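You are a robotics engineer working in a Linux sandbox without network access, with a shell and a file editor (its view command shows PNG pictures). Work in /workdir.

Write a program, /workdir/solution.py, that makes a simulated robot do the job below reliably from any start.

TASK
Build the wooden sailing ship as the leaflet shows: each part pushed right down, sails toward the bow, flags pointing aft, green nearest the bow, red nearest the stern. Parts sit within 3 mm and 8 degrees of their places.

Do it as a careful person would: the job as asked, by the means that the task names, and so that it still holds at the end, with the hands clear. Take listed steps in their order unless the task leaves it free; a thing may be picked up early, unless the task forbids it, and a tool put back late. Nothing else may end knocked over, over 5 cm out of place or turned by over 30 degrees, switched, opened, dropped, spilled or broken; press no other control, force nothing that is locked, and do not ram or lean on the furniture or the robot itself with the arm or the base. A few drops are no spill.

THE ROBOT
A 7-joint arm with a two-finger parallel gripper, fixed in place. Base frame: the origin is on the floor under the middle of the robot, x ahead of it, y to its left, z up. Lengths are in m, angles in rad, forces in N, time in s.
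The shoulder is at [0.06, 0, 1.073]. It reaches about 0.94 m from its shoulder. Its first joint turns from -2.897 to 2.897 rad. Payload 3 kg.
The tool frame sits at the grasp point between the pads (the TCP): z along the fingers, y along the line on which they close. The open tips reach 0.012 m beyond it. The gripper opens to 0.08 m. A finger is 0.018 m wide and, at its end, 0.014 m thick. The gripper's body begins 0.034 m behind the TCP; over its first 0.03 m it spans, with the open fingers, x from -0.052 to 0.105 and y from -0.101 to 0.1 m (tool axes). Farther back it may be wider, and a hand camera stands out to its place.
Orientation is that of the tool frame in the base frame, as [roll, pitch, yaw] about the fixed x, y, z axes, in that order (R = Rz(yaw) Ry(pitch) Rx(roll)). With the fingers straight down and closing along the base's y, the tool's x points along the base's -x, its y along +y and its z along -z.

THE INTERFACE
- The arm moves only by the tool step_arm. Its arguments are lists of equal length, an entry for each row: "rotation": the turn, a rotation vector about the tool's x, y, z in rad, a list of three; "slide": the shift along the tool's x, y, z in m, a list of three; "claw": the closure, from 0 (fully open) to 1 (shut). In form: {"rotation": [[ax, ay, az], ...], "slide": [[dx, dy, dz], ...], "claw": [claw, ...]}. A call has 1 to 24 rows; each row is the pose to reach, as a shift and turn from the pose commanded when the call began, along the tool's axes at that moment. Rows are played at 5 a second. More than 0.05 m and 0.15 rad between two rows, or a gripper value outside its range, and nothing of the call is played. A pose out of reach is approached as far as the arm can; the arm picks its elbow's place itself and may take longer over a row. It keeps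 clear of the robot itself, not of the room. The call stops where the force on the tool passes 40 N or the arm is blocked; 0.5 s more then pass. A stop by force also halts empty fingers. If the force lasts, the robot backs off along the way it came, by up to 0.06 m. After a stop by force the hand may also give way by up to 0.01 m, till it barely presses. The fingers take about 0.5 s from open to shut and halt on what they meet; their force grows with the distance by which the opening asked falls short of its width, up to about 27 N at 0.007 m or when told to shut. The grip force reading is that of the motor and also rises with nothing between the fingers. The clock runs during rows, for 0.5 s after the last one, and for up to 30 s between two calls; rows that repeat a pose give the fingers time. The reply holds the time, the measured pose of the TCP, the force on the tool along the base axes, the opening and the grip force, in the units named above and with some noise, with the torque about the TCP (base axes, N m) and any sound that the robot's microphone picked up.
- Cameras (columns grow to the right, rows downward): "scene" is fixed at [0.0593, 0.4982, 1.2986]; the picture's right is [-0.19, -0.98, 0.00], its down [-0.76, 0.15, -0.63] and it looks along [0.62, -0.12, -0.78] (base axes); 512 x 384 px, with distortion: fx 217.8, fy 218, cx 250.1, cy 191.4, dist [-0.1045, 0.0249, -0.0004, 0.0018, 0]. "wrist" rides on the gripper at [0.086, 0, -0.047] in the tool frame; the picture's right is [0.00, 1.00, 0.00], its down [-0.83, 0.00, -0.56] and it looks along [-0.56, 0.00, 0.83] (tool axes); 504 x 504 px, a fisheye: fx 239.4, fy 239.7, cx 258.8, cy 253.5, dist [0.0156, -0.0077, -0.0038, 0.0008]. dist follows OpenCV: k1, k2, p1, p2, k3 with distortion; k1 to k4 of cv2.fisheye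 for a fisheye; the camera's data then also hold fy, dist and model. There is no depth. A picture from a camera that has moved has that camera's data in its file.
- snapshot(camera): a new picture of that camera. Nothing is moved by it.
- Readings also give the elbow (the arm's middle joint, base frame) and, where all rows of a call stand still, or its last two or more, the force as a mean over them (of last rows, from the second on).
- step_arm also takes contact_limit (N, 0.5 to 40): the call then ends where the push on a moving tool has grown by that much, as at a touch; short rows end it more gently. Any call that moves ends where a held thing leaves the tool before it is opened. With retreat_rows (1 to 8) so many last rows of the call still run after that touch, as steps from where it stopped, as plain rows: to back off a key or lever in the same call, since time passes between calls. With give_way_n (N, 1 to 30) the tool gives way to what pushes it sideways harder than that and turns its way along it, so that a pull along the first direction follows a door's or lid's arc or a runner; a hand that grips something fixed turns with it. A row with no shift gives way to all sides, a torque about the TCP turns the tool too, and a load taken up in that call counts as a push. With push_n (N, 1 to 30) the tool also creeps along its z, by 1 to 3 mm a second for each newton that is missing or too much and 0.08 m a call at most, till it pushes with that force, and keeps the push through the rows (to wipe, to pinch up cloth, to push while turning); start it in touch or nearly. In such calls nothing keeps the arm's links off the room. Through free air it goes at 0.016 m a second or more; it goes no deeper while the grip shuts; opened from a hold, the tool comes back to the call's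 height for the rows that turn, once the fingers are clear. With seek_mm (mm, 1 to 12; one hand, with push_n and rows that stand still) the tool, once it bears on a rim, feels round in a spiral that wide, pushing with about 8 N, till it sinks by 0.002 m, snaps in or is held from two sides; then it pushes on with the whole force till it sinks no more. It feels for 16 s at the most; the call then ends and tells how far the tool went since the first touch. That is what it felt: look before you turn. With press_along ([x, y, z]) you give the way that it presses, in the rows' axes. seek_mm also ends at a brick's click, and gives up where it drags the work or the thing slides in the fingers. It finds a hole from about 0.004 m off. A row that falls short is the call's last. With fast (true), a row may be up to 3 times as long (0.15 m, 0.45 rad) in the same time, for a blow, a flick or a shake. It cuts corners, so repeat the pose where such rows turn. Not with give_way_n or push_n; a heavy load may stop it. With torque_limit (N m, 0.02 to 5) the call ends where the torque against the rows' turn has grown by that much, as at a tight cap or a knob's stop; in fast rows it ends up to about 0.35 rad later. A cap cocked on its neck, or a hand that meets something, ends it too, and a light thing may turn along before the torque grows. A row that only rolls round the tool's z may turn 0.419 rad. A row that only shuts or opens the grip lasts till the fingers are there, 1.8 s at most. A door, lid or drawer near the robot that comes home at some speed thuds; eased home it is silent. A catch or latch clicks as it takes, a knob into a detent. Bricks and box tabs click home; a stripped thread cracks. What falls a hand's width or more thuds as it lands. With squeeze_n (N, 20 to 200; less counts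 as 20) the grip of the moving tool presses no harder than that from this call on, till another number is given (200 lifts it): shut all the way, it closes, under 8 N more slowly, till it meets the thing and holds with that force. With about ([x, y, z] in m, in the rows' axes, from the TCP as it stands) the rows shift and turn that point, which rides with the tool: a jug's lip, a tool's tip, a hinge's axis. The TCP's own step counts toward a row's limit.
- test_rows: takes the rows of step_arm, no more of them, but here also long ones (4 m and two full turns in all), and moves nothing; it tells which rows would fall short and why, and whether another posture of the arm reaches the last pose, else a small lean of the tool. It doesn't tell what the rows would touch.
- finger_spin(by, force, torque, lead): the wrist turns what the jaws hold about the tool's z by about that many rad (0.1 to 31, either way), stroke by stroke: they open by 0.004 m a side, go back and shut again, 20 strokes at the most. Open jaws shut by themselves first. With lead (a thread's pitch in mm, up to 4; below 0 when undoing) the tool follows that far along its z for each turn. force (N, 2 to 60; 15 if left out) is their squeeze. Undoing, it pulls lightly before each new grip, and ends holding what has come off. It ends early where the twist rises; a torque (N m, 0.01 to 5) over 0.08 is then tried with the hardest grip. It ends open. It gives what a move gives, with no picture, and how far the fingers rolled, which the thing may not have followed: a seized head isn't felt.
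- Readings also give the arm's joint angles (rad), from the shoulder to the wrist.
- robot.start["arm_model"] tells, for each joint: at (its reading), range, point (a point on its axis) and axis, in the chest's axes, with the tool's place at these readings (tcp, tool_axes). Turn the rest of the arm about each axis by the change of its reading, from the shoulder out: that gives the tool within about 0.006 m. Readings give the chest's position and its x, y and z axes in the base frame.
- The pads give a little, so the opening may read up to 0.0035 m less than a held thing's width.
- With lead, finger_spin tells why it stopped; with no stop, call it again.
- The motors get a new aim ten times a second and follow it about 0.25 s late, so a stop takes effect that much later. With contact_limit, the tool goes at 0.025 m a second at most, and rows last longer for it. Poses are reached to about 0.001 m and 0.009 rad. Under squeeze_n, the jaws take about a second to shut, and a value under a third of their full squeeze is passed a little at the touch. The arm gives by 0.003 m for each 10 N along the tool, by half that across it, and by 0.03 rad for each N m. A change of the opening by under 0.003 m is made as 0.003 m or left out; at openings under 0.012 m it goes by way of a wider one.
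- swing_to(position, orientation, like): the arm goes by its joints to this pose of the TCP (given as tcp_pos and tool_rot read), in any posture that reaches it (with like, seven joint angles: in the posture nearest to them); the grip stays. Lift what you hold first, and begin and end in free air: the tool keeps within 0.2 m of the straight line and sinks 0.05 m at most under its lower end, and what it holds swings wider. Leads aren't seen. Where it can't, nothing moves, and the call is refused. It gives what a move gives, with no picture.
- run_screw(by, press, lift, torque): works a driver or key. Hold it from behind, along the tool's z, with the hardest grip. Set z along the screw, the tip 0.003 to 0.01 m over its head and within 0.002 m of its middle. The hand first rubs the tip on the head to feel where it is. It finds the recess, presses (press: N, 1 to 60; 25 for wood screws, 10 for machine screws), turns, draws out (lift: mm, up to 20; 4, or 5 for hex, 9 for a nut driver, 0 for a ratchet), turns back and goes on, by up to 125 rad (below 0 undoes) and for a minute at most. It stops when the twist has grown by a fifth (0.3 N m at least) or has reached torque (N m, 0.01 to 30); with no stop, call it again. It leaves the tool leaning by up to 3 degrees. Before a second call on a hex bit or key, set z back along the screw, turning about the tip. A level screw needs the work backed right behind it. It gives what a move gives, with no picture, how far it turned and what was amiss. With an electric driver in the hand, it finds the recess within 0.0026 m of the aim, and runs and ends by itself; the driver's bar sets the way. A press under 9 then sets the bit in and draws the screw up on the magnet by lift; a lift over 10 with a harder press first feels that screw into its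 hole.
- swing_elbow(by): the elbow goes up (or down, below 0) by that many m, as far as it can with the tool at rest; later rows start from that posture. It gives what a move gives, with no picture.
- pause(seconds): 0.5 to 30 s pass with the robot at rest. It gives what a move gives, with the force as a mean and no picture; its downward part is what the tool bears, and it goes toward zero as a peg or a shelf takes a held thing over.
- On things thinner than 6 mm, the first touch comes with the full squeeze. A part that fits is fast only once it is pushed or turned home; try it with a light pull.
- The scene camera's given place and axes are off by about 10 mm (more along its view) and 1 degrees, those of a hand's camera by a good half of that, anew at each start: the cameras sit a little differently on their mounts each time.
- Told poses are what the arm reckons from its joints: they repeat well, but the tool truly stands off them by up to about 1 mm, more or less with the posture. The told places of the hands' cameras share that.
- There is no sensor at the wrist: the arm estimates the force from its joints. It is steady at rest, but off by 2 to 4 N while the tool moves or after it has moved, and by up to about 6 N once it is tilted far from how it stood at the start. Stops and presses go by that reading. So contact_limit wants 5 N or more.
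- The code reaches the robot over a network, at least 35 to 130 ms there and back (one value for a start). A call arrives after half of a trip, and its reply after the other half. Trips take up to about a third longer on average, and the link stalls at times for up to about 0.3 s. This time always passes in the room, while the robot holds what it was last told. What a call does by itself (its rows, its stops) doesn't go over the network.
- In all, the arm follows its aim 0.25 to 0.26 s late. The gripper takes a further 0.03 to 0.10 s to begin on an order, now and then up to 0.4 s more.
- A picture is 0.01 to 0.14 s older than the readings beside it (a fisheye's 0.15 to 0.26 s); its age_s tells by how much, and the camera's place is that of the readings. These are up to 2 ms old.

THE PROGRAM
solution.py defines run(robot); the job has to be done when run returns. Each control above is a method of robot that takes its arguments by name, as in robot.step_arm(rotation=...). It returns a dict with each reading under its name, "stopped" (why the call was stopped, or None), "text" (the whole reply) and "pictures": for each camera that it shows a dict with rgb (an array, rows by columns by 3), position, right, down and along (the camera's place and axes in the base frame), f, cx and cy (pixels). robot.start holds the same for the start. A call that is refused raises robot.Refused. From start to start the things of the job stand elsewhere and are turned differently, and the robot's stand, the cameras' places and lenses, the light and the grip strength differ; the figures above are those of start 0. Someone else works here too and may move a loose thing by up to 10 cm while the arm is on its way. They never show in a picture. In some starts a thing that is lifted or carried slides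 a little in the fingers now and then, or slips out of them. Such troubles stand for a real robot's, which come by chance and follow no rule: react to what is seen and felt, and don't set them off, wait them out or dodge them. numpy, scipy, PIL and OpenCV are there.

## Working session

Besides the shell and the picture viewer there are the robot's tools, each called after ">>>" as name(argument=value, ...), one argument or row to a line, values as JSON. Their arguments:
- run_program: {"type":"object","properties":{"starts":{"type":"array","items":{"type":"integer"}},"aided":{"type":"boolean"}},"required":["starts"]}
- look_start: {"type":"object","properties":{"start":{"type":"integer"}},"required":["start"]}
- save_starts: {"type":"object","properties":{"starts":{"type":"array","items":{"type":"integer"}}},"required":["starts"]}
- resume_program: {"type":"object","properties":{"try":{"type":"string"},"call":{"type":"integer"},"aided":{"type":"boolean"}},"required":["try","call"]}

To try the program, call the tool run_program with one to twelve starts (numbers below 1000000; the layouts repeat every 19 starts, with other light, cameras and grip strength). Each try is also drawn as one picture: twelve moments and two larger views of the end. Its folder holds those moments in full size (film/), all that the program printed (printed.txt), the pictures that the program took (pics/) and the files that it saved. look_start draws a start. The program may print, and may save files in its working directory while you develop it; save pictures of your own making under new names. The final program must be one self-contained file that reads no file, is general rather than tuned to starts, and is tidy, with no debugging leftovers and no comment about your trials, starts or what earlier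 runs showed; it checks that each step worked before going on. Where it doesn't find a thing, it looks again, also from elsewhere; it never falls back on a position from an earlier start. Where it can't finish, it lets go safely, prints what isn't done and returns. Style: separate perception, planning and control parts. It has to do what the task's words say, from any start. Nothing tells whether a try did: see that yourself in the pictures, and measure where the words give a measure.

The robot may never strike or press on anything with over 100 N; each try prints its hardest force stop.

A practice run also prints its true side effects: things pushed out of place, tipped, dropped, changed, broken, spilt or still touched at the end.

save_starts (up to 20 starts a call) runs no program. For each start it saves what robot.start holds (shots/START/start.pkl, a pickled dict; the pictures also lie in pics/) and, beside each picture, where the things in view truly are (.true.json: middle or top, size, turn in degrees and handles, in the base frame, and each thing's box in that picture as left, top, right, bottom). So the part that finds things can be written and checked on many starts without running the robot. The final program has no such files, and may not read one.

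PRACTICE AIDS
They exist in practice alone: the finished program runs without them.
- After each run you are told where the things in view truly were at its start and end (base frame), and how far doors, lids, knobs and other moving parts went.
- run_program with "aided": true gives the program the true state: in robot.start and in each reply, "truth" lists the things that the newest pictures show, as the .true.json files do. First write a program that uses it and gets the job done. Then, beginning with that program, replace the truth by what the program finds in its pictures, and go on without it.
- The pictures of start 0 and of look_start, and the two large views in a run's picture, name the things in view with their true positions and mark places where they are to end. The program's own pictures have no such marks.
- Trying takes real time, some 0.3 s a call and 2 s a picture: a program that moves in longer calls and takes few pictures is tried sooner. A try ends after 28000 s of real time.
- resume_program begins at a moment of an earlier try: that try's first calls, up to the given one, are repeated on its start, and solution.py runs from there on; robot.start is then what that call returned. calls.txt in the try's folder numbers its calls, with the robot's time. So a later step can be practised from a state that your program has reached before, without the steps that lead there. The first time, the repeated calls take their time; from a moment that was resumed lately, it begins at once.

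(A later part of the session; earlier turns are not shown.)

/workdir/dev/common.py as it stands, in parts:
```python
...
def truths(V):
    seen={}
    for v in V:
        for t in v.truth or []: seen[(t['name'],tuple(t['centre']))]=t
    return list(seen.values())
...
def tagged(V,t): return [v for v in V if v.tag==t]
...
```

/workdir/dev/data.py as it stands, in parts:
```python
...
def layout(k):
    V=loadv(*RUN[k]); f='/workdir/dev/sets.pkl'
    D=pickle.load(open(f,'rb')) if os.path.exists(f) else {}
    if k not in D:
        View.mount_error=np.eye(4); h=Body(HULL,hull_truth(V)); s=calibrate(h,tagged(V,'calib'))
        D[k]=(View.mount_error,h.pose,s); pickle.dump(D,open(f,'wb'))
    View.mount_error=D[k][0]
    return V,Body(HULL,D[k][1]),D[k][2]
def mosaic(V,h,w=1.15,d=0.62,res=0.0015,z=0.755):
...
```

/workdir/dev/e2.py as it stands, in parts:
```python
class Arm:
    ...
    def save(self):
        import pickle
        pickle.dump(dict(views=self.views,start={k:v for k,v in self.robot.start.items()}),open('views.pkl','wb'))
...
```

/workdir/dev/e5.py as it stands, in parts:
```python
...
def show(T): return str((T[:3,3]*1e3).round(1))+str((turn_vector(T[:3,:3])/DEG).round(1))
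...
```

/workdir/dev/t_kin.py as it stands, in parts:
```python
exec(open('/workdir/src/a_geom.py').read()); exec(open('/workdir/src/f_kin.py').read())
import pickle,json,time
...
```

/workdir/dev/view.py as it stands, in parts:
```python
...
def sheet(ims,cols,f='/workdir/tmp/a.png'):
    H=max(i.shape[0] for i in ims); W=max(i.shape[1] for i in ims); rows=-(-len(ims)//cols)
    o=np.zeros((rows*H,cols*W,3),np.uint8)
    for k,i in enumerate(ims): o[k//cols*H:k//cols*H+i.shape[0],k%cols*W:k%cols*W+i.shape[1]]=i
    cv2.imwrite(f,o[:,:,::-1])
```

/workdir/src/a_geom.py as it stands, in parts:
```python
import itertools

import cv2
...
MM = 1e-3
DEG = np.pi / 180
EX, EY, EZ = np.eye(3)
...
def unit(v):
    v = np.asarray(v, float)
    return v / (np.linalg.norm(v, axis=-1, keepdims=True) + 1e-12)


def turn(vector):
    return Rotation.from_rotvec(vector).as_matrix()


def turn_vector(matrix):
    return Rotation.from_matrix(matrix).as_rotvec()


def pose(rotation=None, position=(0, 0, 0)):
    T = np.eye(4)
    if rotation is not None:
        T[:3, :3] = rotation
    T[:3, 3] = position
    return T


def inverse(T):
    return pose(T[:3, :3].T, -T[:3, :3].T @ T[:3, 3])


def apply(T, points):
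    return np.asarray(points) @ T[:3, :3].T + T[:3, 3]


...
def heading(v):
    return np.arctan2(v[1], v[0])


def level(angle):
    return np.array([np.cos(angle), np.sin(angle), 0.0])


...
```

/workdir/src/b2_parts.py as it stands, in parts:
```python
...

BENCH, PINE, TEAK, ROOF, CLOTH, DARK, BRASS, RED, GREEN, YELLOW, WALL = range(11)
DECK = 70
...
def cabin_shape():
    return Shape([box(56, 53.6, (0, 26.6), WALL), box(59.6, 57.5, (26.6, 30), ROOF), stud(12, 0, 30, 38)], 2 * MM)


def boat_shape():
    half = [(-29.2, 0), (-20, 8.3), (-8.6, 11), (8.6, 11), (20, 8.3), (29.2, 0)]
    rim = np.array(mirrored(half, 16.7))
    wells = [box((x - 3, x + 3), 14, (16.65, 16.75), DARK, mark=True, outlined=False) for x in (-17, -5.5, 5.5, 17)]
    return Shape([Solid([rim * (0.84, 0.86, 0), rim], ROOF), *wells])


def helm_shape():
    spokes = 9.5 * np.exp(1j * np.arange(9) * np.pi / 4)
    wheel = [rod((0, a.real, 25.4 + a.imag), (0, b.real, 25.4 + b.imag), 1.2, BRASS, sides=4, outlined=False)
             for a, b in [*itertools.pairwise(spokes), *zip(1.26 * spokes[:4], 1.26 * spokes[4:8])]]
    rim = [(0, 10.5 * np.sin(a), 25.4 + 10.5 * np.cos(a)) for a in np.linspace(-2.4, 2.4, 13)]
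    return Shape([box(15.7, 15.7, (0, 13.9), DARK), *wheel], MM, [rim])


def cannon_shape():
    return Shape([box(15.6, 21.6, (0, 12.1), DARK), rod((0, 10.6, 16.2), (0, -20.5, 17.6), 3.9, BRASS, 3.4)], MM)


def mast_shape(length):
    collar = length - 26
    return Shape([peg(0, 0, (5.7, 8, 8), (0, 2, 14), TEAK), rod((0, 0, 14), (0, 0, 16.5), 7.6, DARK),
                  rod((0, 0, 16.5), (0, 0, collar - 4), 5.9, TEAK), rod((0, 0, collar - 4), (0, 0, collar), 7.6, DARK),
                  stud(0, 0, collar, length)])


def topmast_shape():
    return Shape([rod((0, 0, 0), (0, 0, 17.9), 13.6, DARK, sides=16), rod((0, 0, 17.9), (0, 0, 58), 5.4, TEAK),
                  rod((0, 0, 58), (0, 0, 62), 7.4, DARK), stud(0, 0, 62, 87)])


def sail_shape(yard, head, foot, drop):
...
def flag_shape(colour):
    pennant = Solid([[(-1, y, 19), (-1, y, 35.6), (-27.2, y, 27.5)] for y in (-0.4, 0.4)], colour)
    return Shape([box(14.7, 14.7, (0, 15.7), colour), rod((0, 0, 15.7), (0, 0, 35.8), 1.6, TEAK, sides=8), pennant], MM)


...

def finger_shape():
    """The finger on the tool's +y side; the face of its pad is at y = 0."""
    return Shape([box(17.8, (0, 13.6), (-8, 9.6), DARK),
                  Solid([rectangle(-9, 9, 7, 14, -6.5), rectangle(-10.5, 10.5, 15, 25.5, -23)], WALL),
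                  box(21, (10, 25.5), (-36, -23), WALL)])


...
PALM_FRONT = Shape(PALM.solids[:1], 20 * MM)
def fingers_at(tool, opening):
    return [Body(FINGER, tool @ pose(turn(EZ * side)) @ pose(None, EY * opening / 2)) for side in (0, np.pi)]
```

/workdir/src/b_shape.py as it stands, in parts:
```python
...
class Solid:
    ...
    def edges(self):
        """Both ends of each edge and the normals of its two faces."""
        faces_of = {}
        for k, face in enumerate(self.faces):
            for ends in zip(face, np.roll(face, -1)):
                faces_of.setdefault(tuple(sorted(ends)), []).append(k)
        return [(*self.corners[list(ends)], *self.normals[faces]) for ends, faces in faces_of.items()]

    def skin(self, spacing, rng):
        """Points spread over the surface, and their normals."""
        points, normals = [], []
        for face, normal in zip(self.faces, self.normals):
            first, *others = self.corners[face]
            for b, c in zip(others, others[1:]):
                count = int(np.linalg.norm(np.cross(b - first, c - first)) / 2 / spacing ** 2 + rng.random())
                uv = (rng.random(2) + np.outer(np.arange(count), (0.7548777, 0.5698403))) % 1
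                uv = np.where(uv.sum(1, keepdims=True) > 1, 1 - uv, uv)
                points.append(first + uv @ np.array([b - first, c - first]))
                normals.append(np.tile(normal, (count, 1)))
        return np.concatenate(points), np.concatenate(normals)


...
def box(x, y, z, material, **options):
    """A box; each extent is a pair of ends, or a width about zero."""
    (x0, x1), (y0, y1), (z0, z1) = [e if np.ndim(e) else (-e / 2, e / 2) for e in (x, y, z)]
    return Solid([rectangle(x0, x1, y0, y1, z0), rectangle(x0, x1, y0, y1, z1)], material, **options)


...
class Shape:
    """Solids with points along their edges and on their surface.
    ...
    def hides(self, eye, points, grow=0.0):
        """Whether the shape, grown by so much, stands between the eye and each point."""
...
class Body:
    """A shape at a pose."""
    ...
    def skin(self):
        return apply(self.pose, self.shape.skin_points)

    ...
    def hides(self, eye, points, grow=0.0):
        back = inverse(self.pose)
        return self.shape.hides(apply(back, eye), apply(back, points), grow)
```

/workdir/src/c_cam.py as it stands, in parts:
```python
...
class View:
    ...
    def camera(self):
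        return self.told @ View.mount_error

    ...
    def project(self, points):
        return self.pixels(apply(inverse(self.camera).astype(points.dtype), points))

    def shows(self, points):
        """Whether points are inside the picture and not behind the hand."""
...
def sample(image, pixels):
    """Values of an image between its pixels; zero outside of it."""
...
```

View /workdir/tmp/a.png

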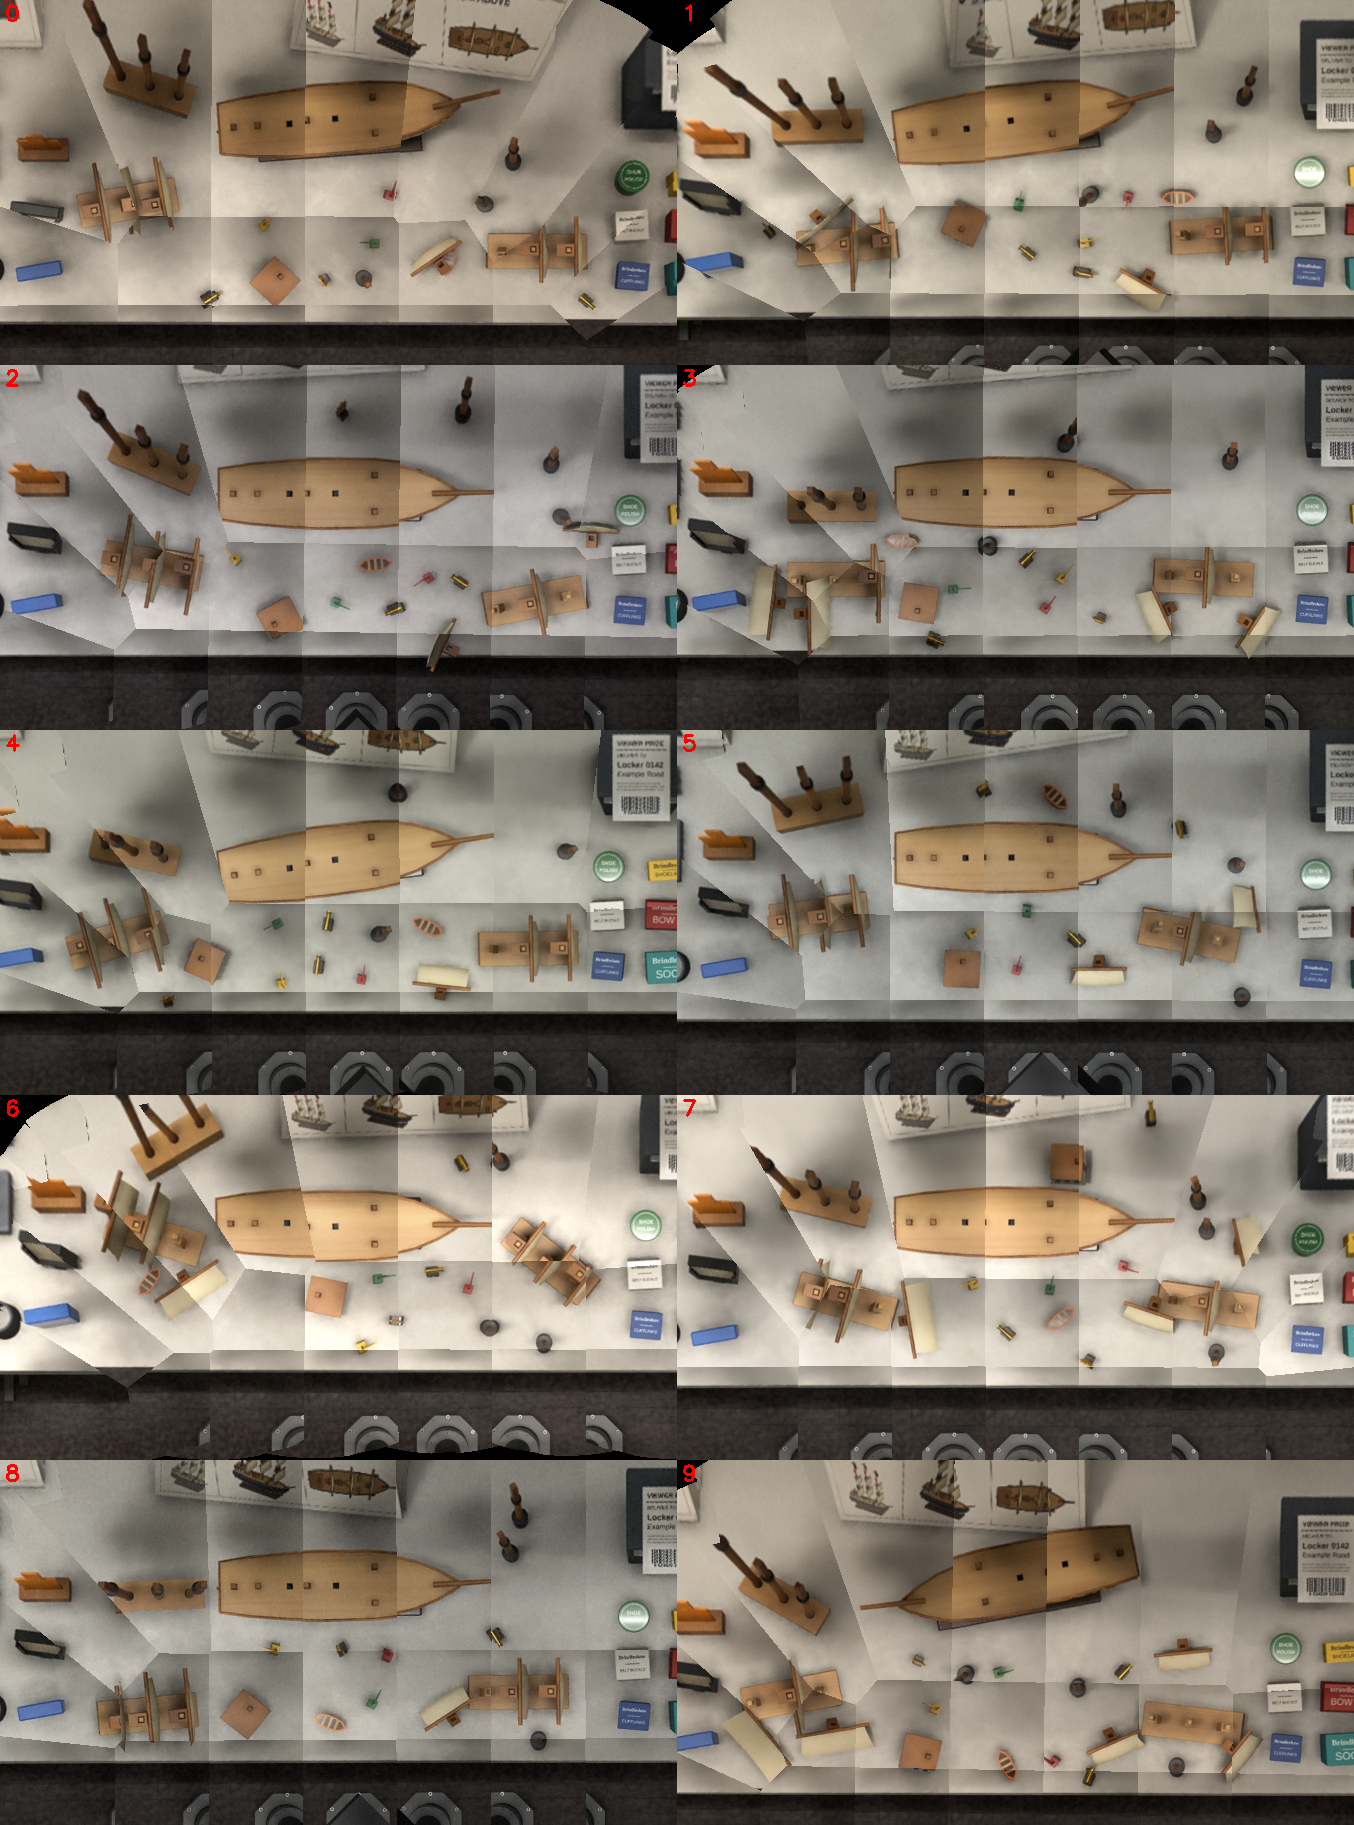

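View /workdir/tmp/b.png

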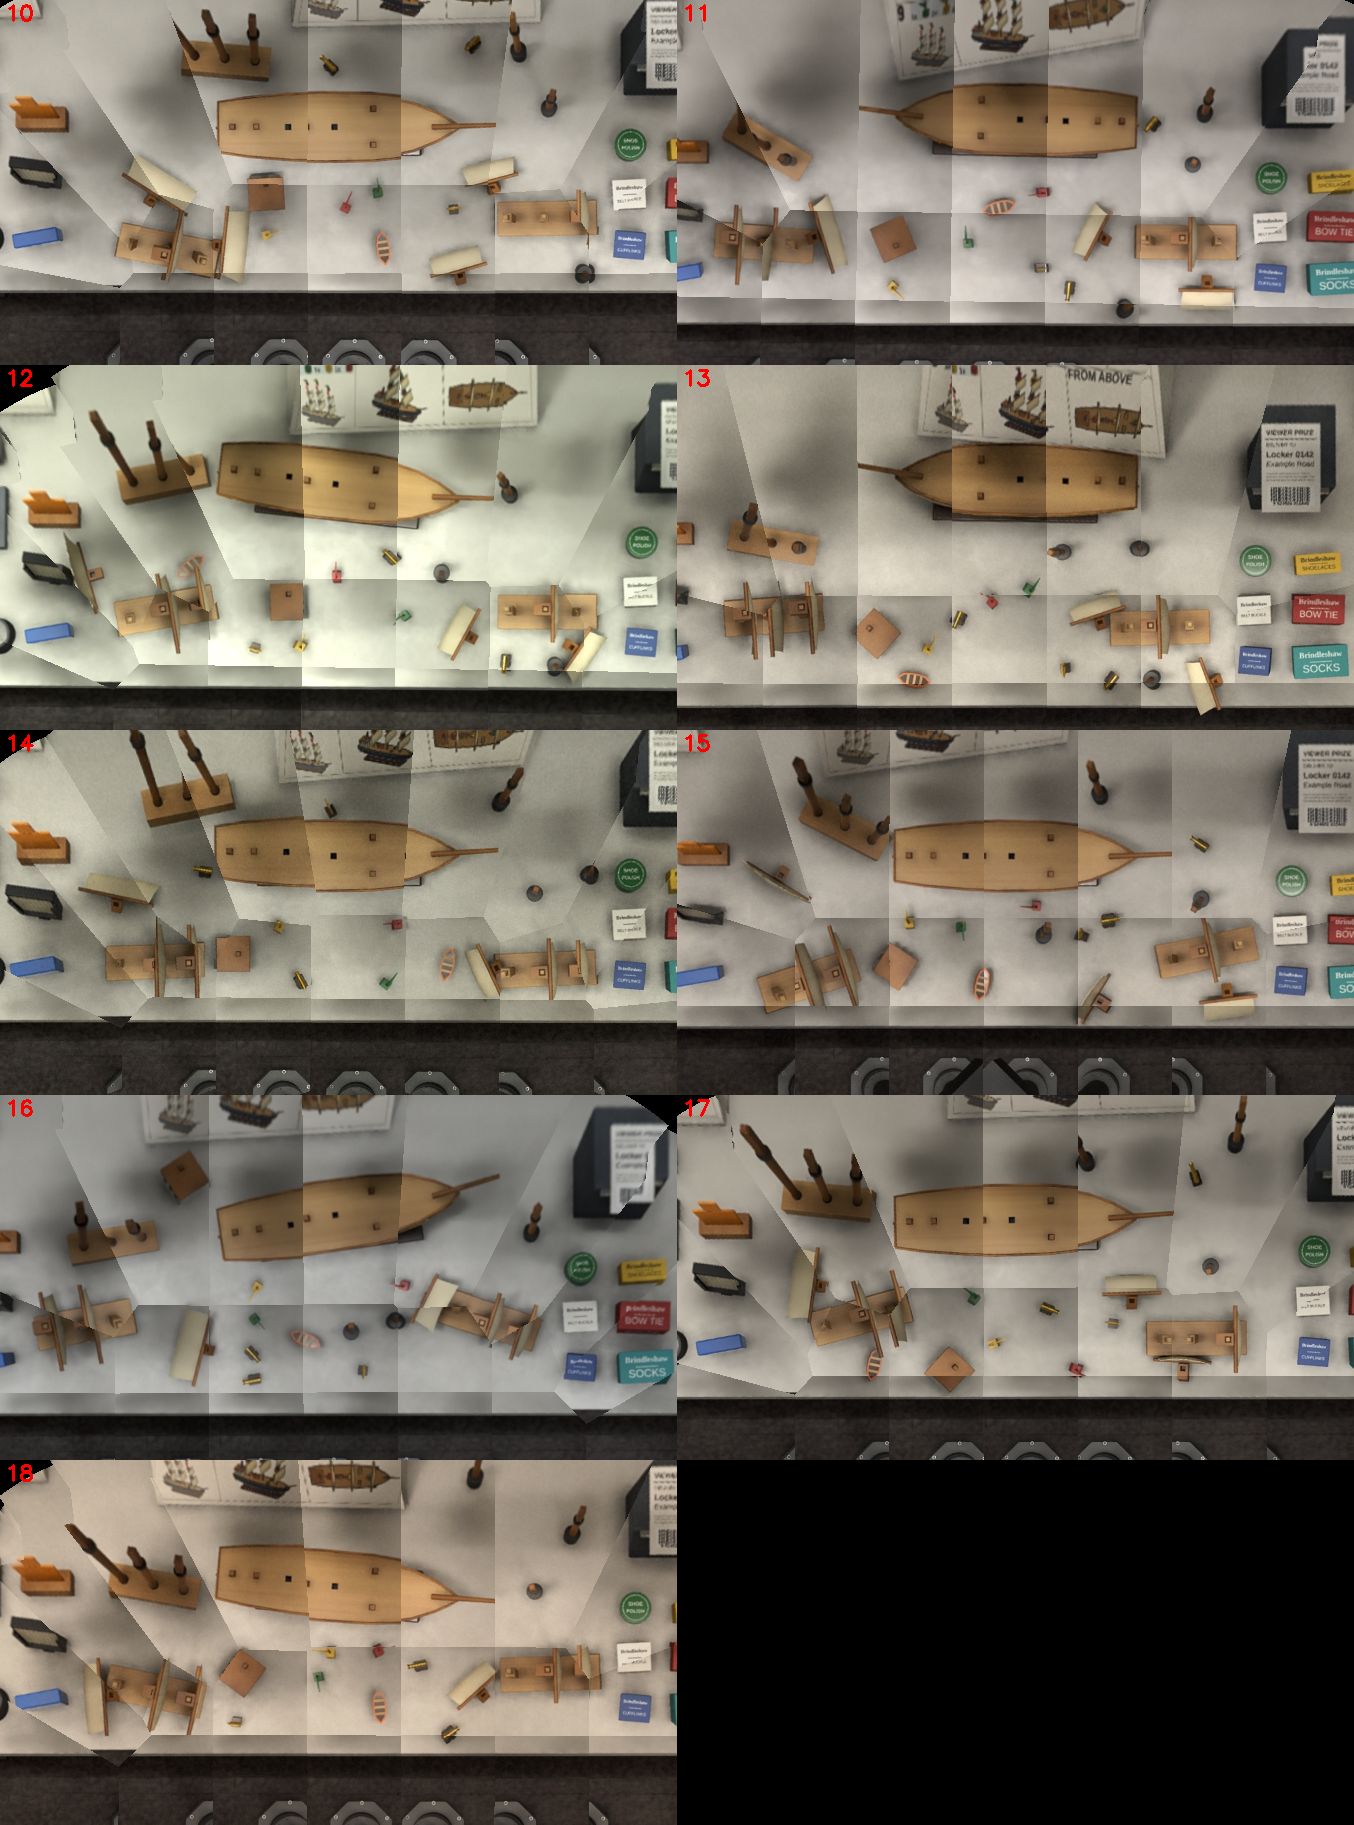

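```bash
cd /workdir
cat >> dev/data.py <<'E'
SH={'ship cabin':cabin_shape(),'lifeboat':boat_shape(),'ship helm':helm_shape(),'model cannon':cannon_shape(),'short mast':mast_shape(112),'long mast':mast_shape(132),
 'topmast':topmast_shape(),'large sail':sail_shape(63.8,55,61.8,38.2),'small sail':sail_shape(47.8,40.3,45.4,29.3),'red flag':flag_shape(RED),'green flag':flag_shape(GREEN),'yellow flag':flag_shape(YELLOW)}
def true_bodies(V):
    out=[]
    for t in truths(V):
        if t['name'] in SH:
            sh=SH[t['name']]; tilt={43:-43,51:-51,90:90,180:180,0:0}.get(t['tilt'])
            if tilt is None: continue
            R=turn(EZ*t['yaw']*DEG)@turn(EY*tilt*DEG)
            b=Body(sh,pose(R,np.array(t['centre'])-R@sh.middle)); b.name=t['name']; b.tilt=t['tilt']
            if all(np.linalg.norm(b.middle-o.middle)>0.005 for o in out): out.append(b)
    return out
def nearest(V,p,n):
    V=[v for v in V if v.shows(p[None])[0]]
    return sorted(V,key=lambda v:np.linalg.norm(v.camera[:3,3]-p))[:n]
E
cat > tmp/t1.py <<'E'
import sys; sys.path.insert(0,'dev')
from data import *
for k in (3,9,15):
    V,h,s=layout(k); B=true_bodies(V); S=tagged(V,'survey')
    for b in B:
        t=time.time(); p=b.pose; vs=nearest(S,b.middle,6)
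        if b.tilt:
            best=None
            for dy in range(0,360,90):
                for tl in {b.tilt,-b.tilt}:
                    R=turn(EZ*dy*DEG)@p[:3,:3]@turn(EY*(tl-{43:-43,51:-51,90:90,180:180}[b.tilt])*DEG); c=Body(b.shape,pose(R,b.middle-R@b.shape.middle)); s=fit(c,vs,[h])
                    if best is None or s>best[0]: best=(s,dy,tl,c.pose)
            print(k,b.name,b.tilt,best[:3],show(best[3]))
        else:
            s=fit(b,vs,[h]); print(k,b.name,round(s,2),((b.pose[:3,3]-p[:3,3])*1e3).round(1),(turn_vector(b.pose[:3,:3]@p[:3,:3].T)/DEG).round(1),round(time.time()-t,2))
E
OMP_NUM_THREADS=1 OPENBLAS_NUM_THREADS=1 python tmp/t1.py
```

```text
3 ship cabin 0.87 [-0.5 -0.1 -0.6] [ 0.2  0.1 -0.4] 0.07
3 ship helm 0.85 [-1.  -0.2 -0.6] [ 0.7  1.4 -0.7] 0.05
3 lifeboat 0.72 [-1.2 -0.4  0.1] [ 0.1 -0.5 -0.5] 0.05
3 model cannon 0.84 [-2.  -1.9 -1.2] [-1.1  2.  -0.3] 0.06
3 model cannon 0.81 [ 0.1 -1.7 -1.7] [-3.3 -1.6 -1.1] 0.07
3 short mast 0.74 [-1.2 -1.5 -1. ] [-0.4 -0.2  0.4] 0.07
3 large sail 51 (np.float64(0.6978020350174485), 0, -51) [465.43 589.73 753.33] [ 2.000e-02 -5.090e+01  8.331e+01]
3 topmast 0.79 [-1.2 -1.   0.3] [-0.2 -0.1  1. ] 0.08
3 small sail 43 (np.float64(0.6593836868506017), 0, -43) [450.09 -72.65 751.75] [  1.39 -42.48 114.15]
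3 red flag 0.87 [-0.7 -0.5 -0.5] [0.1 0.1 0.7] 0.07
3 long mast 0.75 [-1.2 -1.6 -0.9] [-0.3  0.1  0.2] 0.08
3 topmast 0.83 [-1.1 -0.6  0.4] [ 0.  -0.3  1.6] 0.07
3 small sail 0.74 [-1.5  1.3  1.3] [-0.2  0.   0. ] 0.06
3 yellow flag 0.76 [-0.8  0.  -1.4] [0.7 0.2 0.9] 0.07
9 ship cabin 0.81 [-0.   0.7 -1. ] [ 0.3 -0.2 -0.2] 0.07
9 ship helm 0.86 [-0.3  0.8 -0.6] [0.9 1.2 0.1] 0.06
9 lifeboat 0.79 [-0.2  1.  -0.2] [-0.1  0.  -0.6] 0.05
9 model cannon 0.81 [ 1.2  0.3 -1.1] [-1.8 -2.4 -0.8] 0.06
9 model cannon 0.81 [ 0.9  1.2 -1.1] [ 0.1 -2.4 -0.9] 0.06
9 short mast 0.73 [ 1.   0.4 -1.1] [ 0.2 -0.4  3.5] 0.07
9 large sail 90 (np.float64(0.5551264327826543), 0, -90) [  6.38 660.37 757.14] [-111.33  -89.26  -73.03]
9 topmast 0.8 [ 0.2  0.4 -0.1] [ 0.  -0.1  2.1] 0.08
9 small sail 43 (np.float64(0.7071860785360796), 0, -43) [423.2  239.67 751.8 ] [ 4.0000e-02 -4.3420e+01 -1.1129e+02]
9 red flag 0.9 [ 0.4  0.8 -0.3] [-0.2 -0.3 -0.5] 0.06
9 long mast 0.74 [ 0.1  0.3 -1.2] [ 0.  -0.1  4.1] 0.08
9 large sail 0.8 [-1.1  1.6  1.7] [-0.1 -0.1 -0.5] 0.07
9 topmast 0.8 [0.1 0.9 0.2] [-0.1 -0.1  0.4] 0.07
9 small sail 43 (np.float64(0.683810988644592), 0, -43) [615.57 261.74 751.64] [-6.0000e-02 -4.3060e+01 -1.2927e+02]
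9 yellow flag 0.8 [ 0.2  1.5 -1.1] [ 0.3  0.4 -0.5] 0.07
15 ship cabin 0.77 [-0.4  0.2 -0.4] [ 0.1 -0.2  0. ] 0.07
15 ship helm 0.78 [ 0.1 -0.5 -0.3] [-1.4  0.  -0.3] 0.06
15 lifeboat 0.76 [ 0.1 -0.1 -0.5] [-0.3  0.5 -0. ] 0.06
15 model cannon 0.72 [ 1.2 -1.8 -0.9] [-6.4  0.2 -2.7] 0.07
15 model cannon 0.75 [-1.   0.8 -0.3] [0.2 6.8 3.3] 0.06
15 short mast 0.69 [ 0.4 -0.4 -0.3] [ 0.  -0.2  1.6] 0.07
15 large sail 180 (np.float64(0.7898655076630848), 180, -180) [135.11 690.69 751.39] [ 179.78   -0.31 -166.46]
15 topmast 0.77 [ 0.  -0.4  0.5] [-0.1  0.1 -1.6] 0.08
15 small sail 180 (np.float64(0.8036764175211033), 180, -180) [366.41 154.88 751.6 ] [-179.98   -0.55  103.13]
15 red flag 0.8 [-0.   0.5 -0.3] [-0.1  0.7  0.3] 0.07
15 long mast 0.7 [ 0.2  0.3 -0.2] [ 0.2 -0.1 -1.4] 0.08
15 large sail 0.77 [-1.8  0.7  2.1] [ 0.1  0.1 -0.1] 0.07
15 topmast 0.78 [0.2 0.1 0.3] [ 0.1 -0.3  0. ] 0.08
15 small sail 0.73 [-0.9  0.2  1.4] [-0.3 -0.2 -0.2] 0.07
15 yellow flag 0.77 [ 0.5  0.6 -0.8] [-0.6 -0.1 -0.5] 0.06
```

```bash
cd /workdir && cat > tmp/t1.py <<'E'
import sys; sys.path.insert(0,'dev')
from data import *
def tones(rgb):
    logs=np.log(rgb+6.0).astype(np.float32)
    pale=logs[...,2]>np.percentile(logs[::4,::4,2],93)-0.45
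    t=logs@np.array([[1/3,1/3,1/3],[1,-1,0],[0,1,-1]],np.float32).T
    t[...,1:]-=np.median(t[pale][::7,1:],0)
    light=np.median(t[pale][::7,0])
    plain=((np.abs(t[...,1:]).max(2)<0.04)&(t[...,0]>light-0.8)).astype(np.float32)
    t[...,0]-=light+cv2.blur(plain*(t[...,0]-light),(41,41))/(cv2.blur(plain,(41,41))+0.03)
    return t
rows=[]
for k in range(19):
    V,h,s=layout(k); B=true_bodies(V); S=tagged(V,'survey'); ok=[]
    for b in B:
        if b.tilt in (90,180): continue
        if fit(b,nearest(S,b.middle,6),[h])>0.64: ok.append(b)
    for v in S+tagged(V,'calib'):
        T=tones(v.smooth); eye=v.camera[:3,3]
        for j,b in enumerate(ok+[h]):
            if np.linalg.norm(b.middle-eye)>0.36: continue
            sh=b.shape; P=b.skin[:300]; N=sh.skin_normals[:300]@b.pose[:3,:3].T; M=sh.skin_materials[:300]
            r=unit(eye-P); g=(np.sum(N*r,1)>0.3)&v.shows(P)
            for o in ok+[h]: g&=~o.hides(eye,P+0.0005*N,0)
            name=list(SH).index(b.name) if b is not h else 12
            rows.append(np.c_[sample(T,v.project(P[g])),M[g],np.full(g.sum(),name),np.full(g.sum(),k)])
        P=h.pose[:3,3]+np.c_[np.random.uniform(-.3,.3,(300,2)),np.zeros(300)]; P=P[v.shows(P)&(np.linalg.norm(P-eye,axis=1)<0.36)]
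        n=level(np.round(heading(h.pose[:3,3])/DEG/45)*45*DEG); d=(P-h.pose[:3,3])@n; P=P[(d>-0.24)&(d<0.06)]
        for o in ok+[h]: P=P[~o.hides(eye,P,0.002)]
        rows.append(np.c_[sample(T,v.project(P)),np.zeros(len(P)),np.full(len(P),13),np.full(len(P),k)])
R=np.concatenate(rows); np.save('tmp/col.npy',R)
names=list(SH)+['hull','bench']; mats='BENCH PINE TEAK ROOF CLOTH DARK BRASS RED GREEN YELLOW WALL'.split()
for m in range(11):
    for n in range(14):
        x=R[(R[:,3]==m)&(R[:,4]==n),:3]
        if len(x)>150: print(mats[m],names[n],len(x),np.percentile(x,[10,50,90],axis=0).T.round(2).tolist())
E
export OMP_NUM_THREADS=1 OPENBLAS_NUM_THREADS=1; time python tmp/t1.py
```

```text
BENCH bench 21183 [[-0.15, 0.01, 0.04], [-0.01, -0.0, 0.01], [-0.01, -0.0, 0.02]]
PINE hull 15446 [[-0.68, -0.32, -0.1], [0.18, 0.21, 0.26], [0.28, 0.35, 0.4]]
TEAK ship cabin 407 [[-1.44, -0.68, -0.41], [0.29, 0.35, 0.5], [0.25, 0.39, 0.76]]
TEAK short mast 9255 [[-1.48, -1.14, -0.5], [0.2, 0.35, 0.42], [0.18, 0.41, 0.57]]
TEAK long mast 7195 [[-1.65, -1.32, -0.64], [0.16, 0.34, 0.43], [0.13, 0.36, 0.55]]
TEAK topmast 14267 [[-1.34, -1.04, -0.55], [0.16, 0.3, 0.36], [0.14, 0.33, 0.46]]
TEAK large sail 8745 [[-1.12, -0.66, -0.35], [0.18, 0.3, 0.36], [0.17, 0.33, 0.46]]
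TEAK small sail 10018 [[-1.14, -0.65, -0.33], [0.19, 0.31, 0.38], [0.2, 0.35, 0.49]]
TEAK red flag 1941 [[-1.39, -1.03, -0.44], [0.16, 0.58, 0.9], [0.04, 0.15, 0.28]]
TEAK yellow flag 1981 [[-1.34, -0.92, -0.39], [0.11, 0.24, 0.32], [0.16, 0.76, 1.32]]
TEAK hull 924 [[-1.66, -0.69, -0.33], [0.21, 0.3, 0.5], [0.23, 0.39, 0.78]]
ROOF ship cabin 18193 [[-0.58, -0.39, -0.14], [0.24, 0.31, 0.35], [0.21, 0.33, 0.43]]
ROOF lifeboat 10280 [[-1.09, -0.47, -0.12], [0.16, 0.28, 0.5], [0.12, 0.25, 0.43]]
CLOTH large sail 12869 [[-0.9, -0.44, -0.07], [0.05, 0.08, 0.2], [0.13, 0.18, 0.3]]
CLOTH small sail 14660 [[-0.8, -0.14, 0.14], [0.04, 0.06, 0.17], [0.12, 0.15, 0.27]]
DARK lifeboat 4476 [[-1.17, -0.74, -0.26], [0.11, 0.25, 0.44], [0.04, 0.22, 0.42]]
DARK ship helm 11316 [[-1.42, -1.11, -0.55], [0.03, 0.12, 0.24], [0.02, 0.07, 0.3]]
DARK model cannon 16075 [[-1.58, -1.22, -0.69], [0.02, 0.09, 0.2], [0.01, 0.09, 0.37]]
DARK short mast 2589 [[-1.76, -1.38, -0.82], [0.04, 0.16, 0.33], [0.03, 0.13, 0.45]]
DARK long mast 1253 [[-1.72, -1.38, -0.74], [0.02, 0.11, 0.32], [0.02, 0.09, 0.45]]
DARK topmast 15578 [[-1.5, -1.19, -0.67], [-0.01, 0.02, 0.15], [-0.04, 0.01, 0.11]]
DARK large sail 459 [[-1.13, -0.64, -0.32], [0.23, 0.28, 0.4], [0.33, 0.39, 0.59]]
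DARK small sail 686 [[-1.34, -0.87, -0.54], [0.28, 0.35, 0.44], [0.32, 0.43, 0.62]]
DARK hull 2520 [[-2.39, -1.18, -0.62], [0.01, 0.15, 0.29], [-0.06, 0.07, 0.3]]
BRASS ship helm 6070 [[-1.07, -0.66, -0.26], [0.09, 0.17, 0.22], [0.19, 0.43, 0.72]]
BRASS model cannon 13625 [[-1.09, -0.74, -0.27], [0.1, 0.18, 0.25], [0.27, 0.61, 0.97]]
RED red flag 21501 [[-1.27, -0.87, -0.45], [0.25, 0.61, 0.86], [-0.01, 0.03, 0.08]]
YELLOW yellow flag 21466 [[-1.01, -0.62, -0.23], [0.08, 0.16, 0.21], [0.21, 0.59, 0.92]]
WALL ship cabin 6097 [[-0.89, -0.52, -0.33], [0.0, 0.02, 0.13], [-0.0, 0.05, 0.13]]
real	1m0.663s
user	0m59.276s
sys	0m1.312s
```

```bash
cd /workdir && python - <<'E'
import re
s=open('src/b2_parts.py').read()
s=s.replace("BENCH, PINE, TEAK, ROOF, CLOTH, DARK, BRASS, RED, GREEN, YELLOW, WALL = range(11)","BENCH, PINE, TEAK, CLOTH, DARK, YELLOW, RED, GREEN, GREY = range(9)")
s=s.replace("ROOF","TEAK").replace("BRASS","YELLOW").replace("WALL","GREY")
s=s.replace('''def finger_shape():''','''def mast_rack_shape():
    return Shape([box(149.8, 49.7, (0, 21.5), PINE)], 3 * MM)


def finger_shape():''')
open('src/b2_parts.py','w').write(s)
E
cat > src/c_cam.py <<'E'
# =============================================================================
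# Perception: pictures
# =============================================================================

# Per material: ranges of log brightness against the bench, of hue in degrees and of saturation.
TONES = {BENCH: ((-0.5, 9), (-999, 999), (-9, 0.085)), PINE: ((-1.5, 9), (50, 67), (0.22, 0.9)),
         TEAK: ((-9, 9), (30, 58), (0.17, 9)), CLOTH: ((-1.3, 9), (57, 85), (0.09, 0.32)),
         DARK: ((-9, -0.7), (-999, 999), (-9, 0.35)), YELLOW: ((-9, 9), (64, 88), (0.3, 9)),
         RED: ((-9, 9), (-12, 16), (0.17, 9)), GREEN: ((-9, 9), (125, 215), (0.12, 9)),
         GREY: ((-1.3, -0.2), (-999, 999), (-9, 0.17))}
TONE_BLUR = (0.35, 8, 0.06)


def material_map(rgb):
    """For each pixel, how well it fits each material (0 to 255), whatever the light and the colour cast."""
    logs = np.log(rgb + 6)
    pale = logs[..., 2] > np.percentile(logs[::4, ::4, 2], 93) - 0.45
    tone = cv2.transform(logs, np.array([[1 / 3, 1 / 3, 1 / 3], [1, -1, 0], [0, 1, -1]]))
    light, warm, green = cv2.split(tone - np.median(tone[pale][::7], 0))
    saturation = np.hypot(warm, green)
    plain = ((saturation < 0.05) & (light > -0.8)).astype(np.float32)
    light -= cv2.blur(plain * light, (41, 41)) / (cv2.blur(plain, (41, 41)) + 0.03)
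    measures = light, (np.degrees(np.arctan2(green, warm)) + 90) % 360 - 90, saturation
    fits = np.empty(light.shape + (len(TONES),), np.uint8)
    for material, ranges in TONES.items():
        margins = [np.minimum(m - low, high - m) / blur for m, (low, high), blur in zip(measures, ranges, TONE_BLUR)]
        fits[..., material] = 255 * np.clip(np.minimum.reduce(margins) + 0.5, 0, 1)
    return fits


class View:
    """A picture of the hand's fisheye camera, with the tool's pose and opening at that moment."""

    mount_error = np.eye(4)

    def __init__(self, picture, tool, opening):
        axes = np.array([picture["right"], picture["down"], picture["along"]], float).T
        self.told = pose(Rotation.from_matrix(axes).as_matrix(), picture["position"])
        self.tool, self.opening = tool, opening
        self.focal = np.array([picture["f"], picture["fy"]], np.float32)
        self.centre = np.array([picture["cx"], picture["cy"]], np.float32)
        self.dist = np.array(picture["dist"], np.float32)
        self.rgb = np.asarray(picture["rgb"])
        self.smooth = cv2.GaussianBlur(self.rgb.astype(np.float32), (0, 0), 0.55)
        self.hand = fingers_at(tool, opening) + [Body(PALM_FRONT, tool)]
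        self._mask_made_for = None

    @property
    def camera(self):
        return self.told @ View.mount_error

    @property
    def eye(self):
        return self.camera[:3, 3]

    @functools.cached_property
    def materials(self):
        return material_map(self.smooth)

    @property
    def mask(self):
        """The pixels that are inside the lens's circle and not covered by the hand."""
        if self._mask_made_for is not View.mount_error:
            hidden = np.ones(self.rgb.shape[:2], np.uint8)
            cv2.circle(hidden, np.round(self.centre).astype(int), int(1.06 * self.focal[0]), 0, -1)
            for body in self.hand:
                for solid in body.shape.solids:
                    self.paint(hidden, apply(body.pose, solid.wire), 1)
            hidden[[0, -1]] = hidden[:, [0, -1]] = 1
            self._mask, self._mask_made_for = cv2.dilate(hidden, np.ones((5, 5))) == 0, View.mount_error
        return self._mask

    def paint(self, image, points, value):
        """Fills the outline of a convex thing, given by points on its edges."""
        local = apply(inverse(self.camera), points)
        local = local[local[:, 2] > 0.1 * np.linalg.norm(local, axis=1)]
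        if len(local) > 2:
            flat = local[:, :2] / local[:, 2:]
            ring = local[cv2.convexHull(flat.astype(np.float32), returnPoints=False)[:, 0]]
            fine = np.linspace(ring, np.roll(ring, -1, 0), 8, endpoint=False, axis=1).reshape(-1, 3)
            cv2.fillPoly(image, [np.round(self.pixels(fine) * 8).astype(np.int32)], value, shift=3)

    def pixels(self, local):
        """Pixel of points that are given in the camera's own frame."""
        radius = np.sqrt(local[..., 0] ** 2 + local[..., 1] ** 2) + 1e-9
        angle = np.arctan2(radius, local[..., 2])
        square, k = angle * angle, self.dist
        scale = angle * (1 + square * (k[0] + square * (k[1] + square * (k[2] + square * k[3])))) / radius
        return local[..., :2] * scale[..., None] * self.focal + self.centre

    def project(self, points):
        return self.pixels(apply(inverse(self.camera).astype(points.dtype), points))

    def index(self, points):
        """Rows and columns of the pixels at which points appear."""
        pixels = (self.project(points) + 0.5).astype(np.int32)
        return np.clip(pixels[..., 1], 0, self.rgb.shape[0] - 1), np.clip(pixels[..., 0], 0, self.rgb.shape[1] - 1)

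    def shows(self, points):
        """Whether points are inside the picture and not behind the hand."""
        pixels = self.project(points)
        shown = np.linalg.norm(pixels - self.centre, axis=1) < 1.05 * self.focal[0]
        shown &= (pixels > 4).all(1) & (pixels < np.array(self.rgb.shape[1::-1]) - 5).all(1)
        for body in self.hand:
            shown &= ~body.hides(self.eye, points, 0.8 * MM)
        return shown


def sample(image, pixels):
    """Values of an image between its pixels; zero outside of it."""
    flat = pixels.reshape(-1, 2).astype(np.float32)
    padded = np.resize(flat, (len(flat) // 1024 + 1, 1024, 2))
    values = cv2.remap(image, padded, None, cv2.INTER_LINEAR)
    return values.reshape((-1,) + image.shape[2:])[:len(flat)].reshape(pixels.shape[:-1] + image.shape[2:])


E
python - <<'E'
s=open('/workdir/src/a_geom.py').read()
s=s.replace("import itertools\n","import functools\nimport itertools\n")
open('/workdir/src/a_geom.py','w').write(s)
s=open('/workdir/src/b_shape.py').read()
s=s.replace('''    def skin(self, spacing, rng):''','''    @functools.cached_property
    def wire(self):
        """Points along all edges."""
        return np.concatenate([np.linspace(a, b, int(np.linalg.norm(b - a) / 0.01) + 2) for a, b, _, _ in self.edges()])

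    def skin(self, spacing, rng):''')
open('/workdir/src/b_shape.py','w').write(s)
E
cat > tmp/t1.py <<'E'
import sys; sys.path.insert(0,'dev')
from data import *
COL=np.array([(255,255,255),(240,180,90),(150,70,20),(200,200,255),(0,0,0),(255,255,0),(255,0,0),(0,200,0),(120,120,120)])
ims=[]
for k,i in ((1,10),(12,2),(16,9)):
    V,h,s=layout(k); v=tagged(V,'survey')[i]; t=time.time(); m=v.materials; t1=time.time(); mk=v.mask; print(t1-t,time.time()-t1)
    im=COL[m.argmax(2)].astype(np.uint8); im[m.max(2)<60]=(255,0,255); im[~mk]//=3
    r=v.rgb.copy(); r[~mk,2]=160
    ims.append(np.vstack([r,im]))
vw.sheet(ims,3)
E
python tmp/t1.py
```

```text
0.07744073867797852 0.011905431747436523
0.06845974922180176 0.002949953079223633
0.06909513473510742 0.0035886764526367188
```

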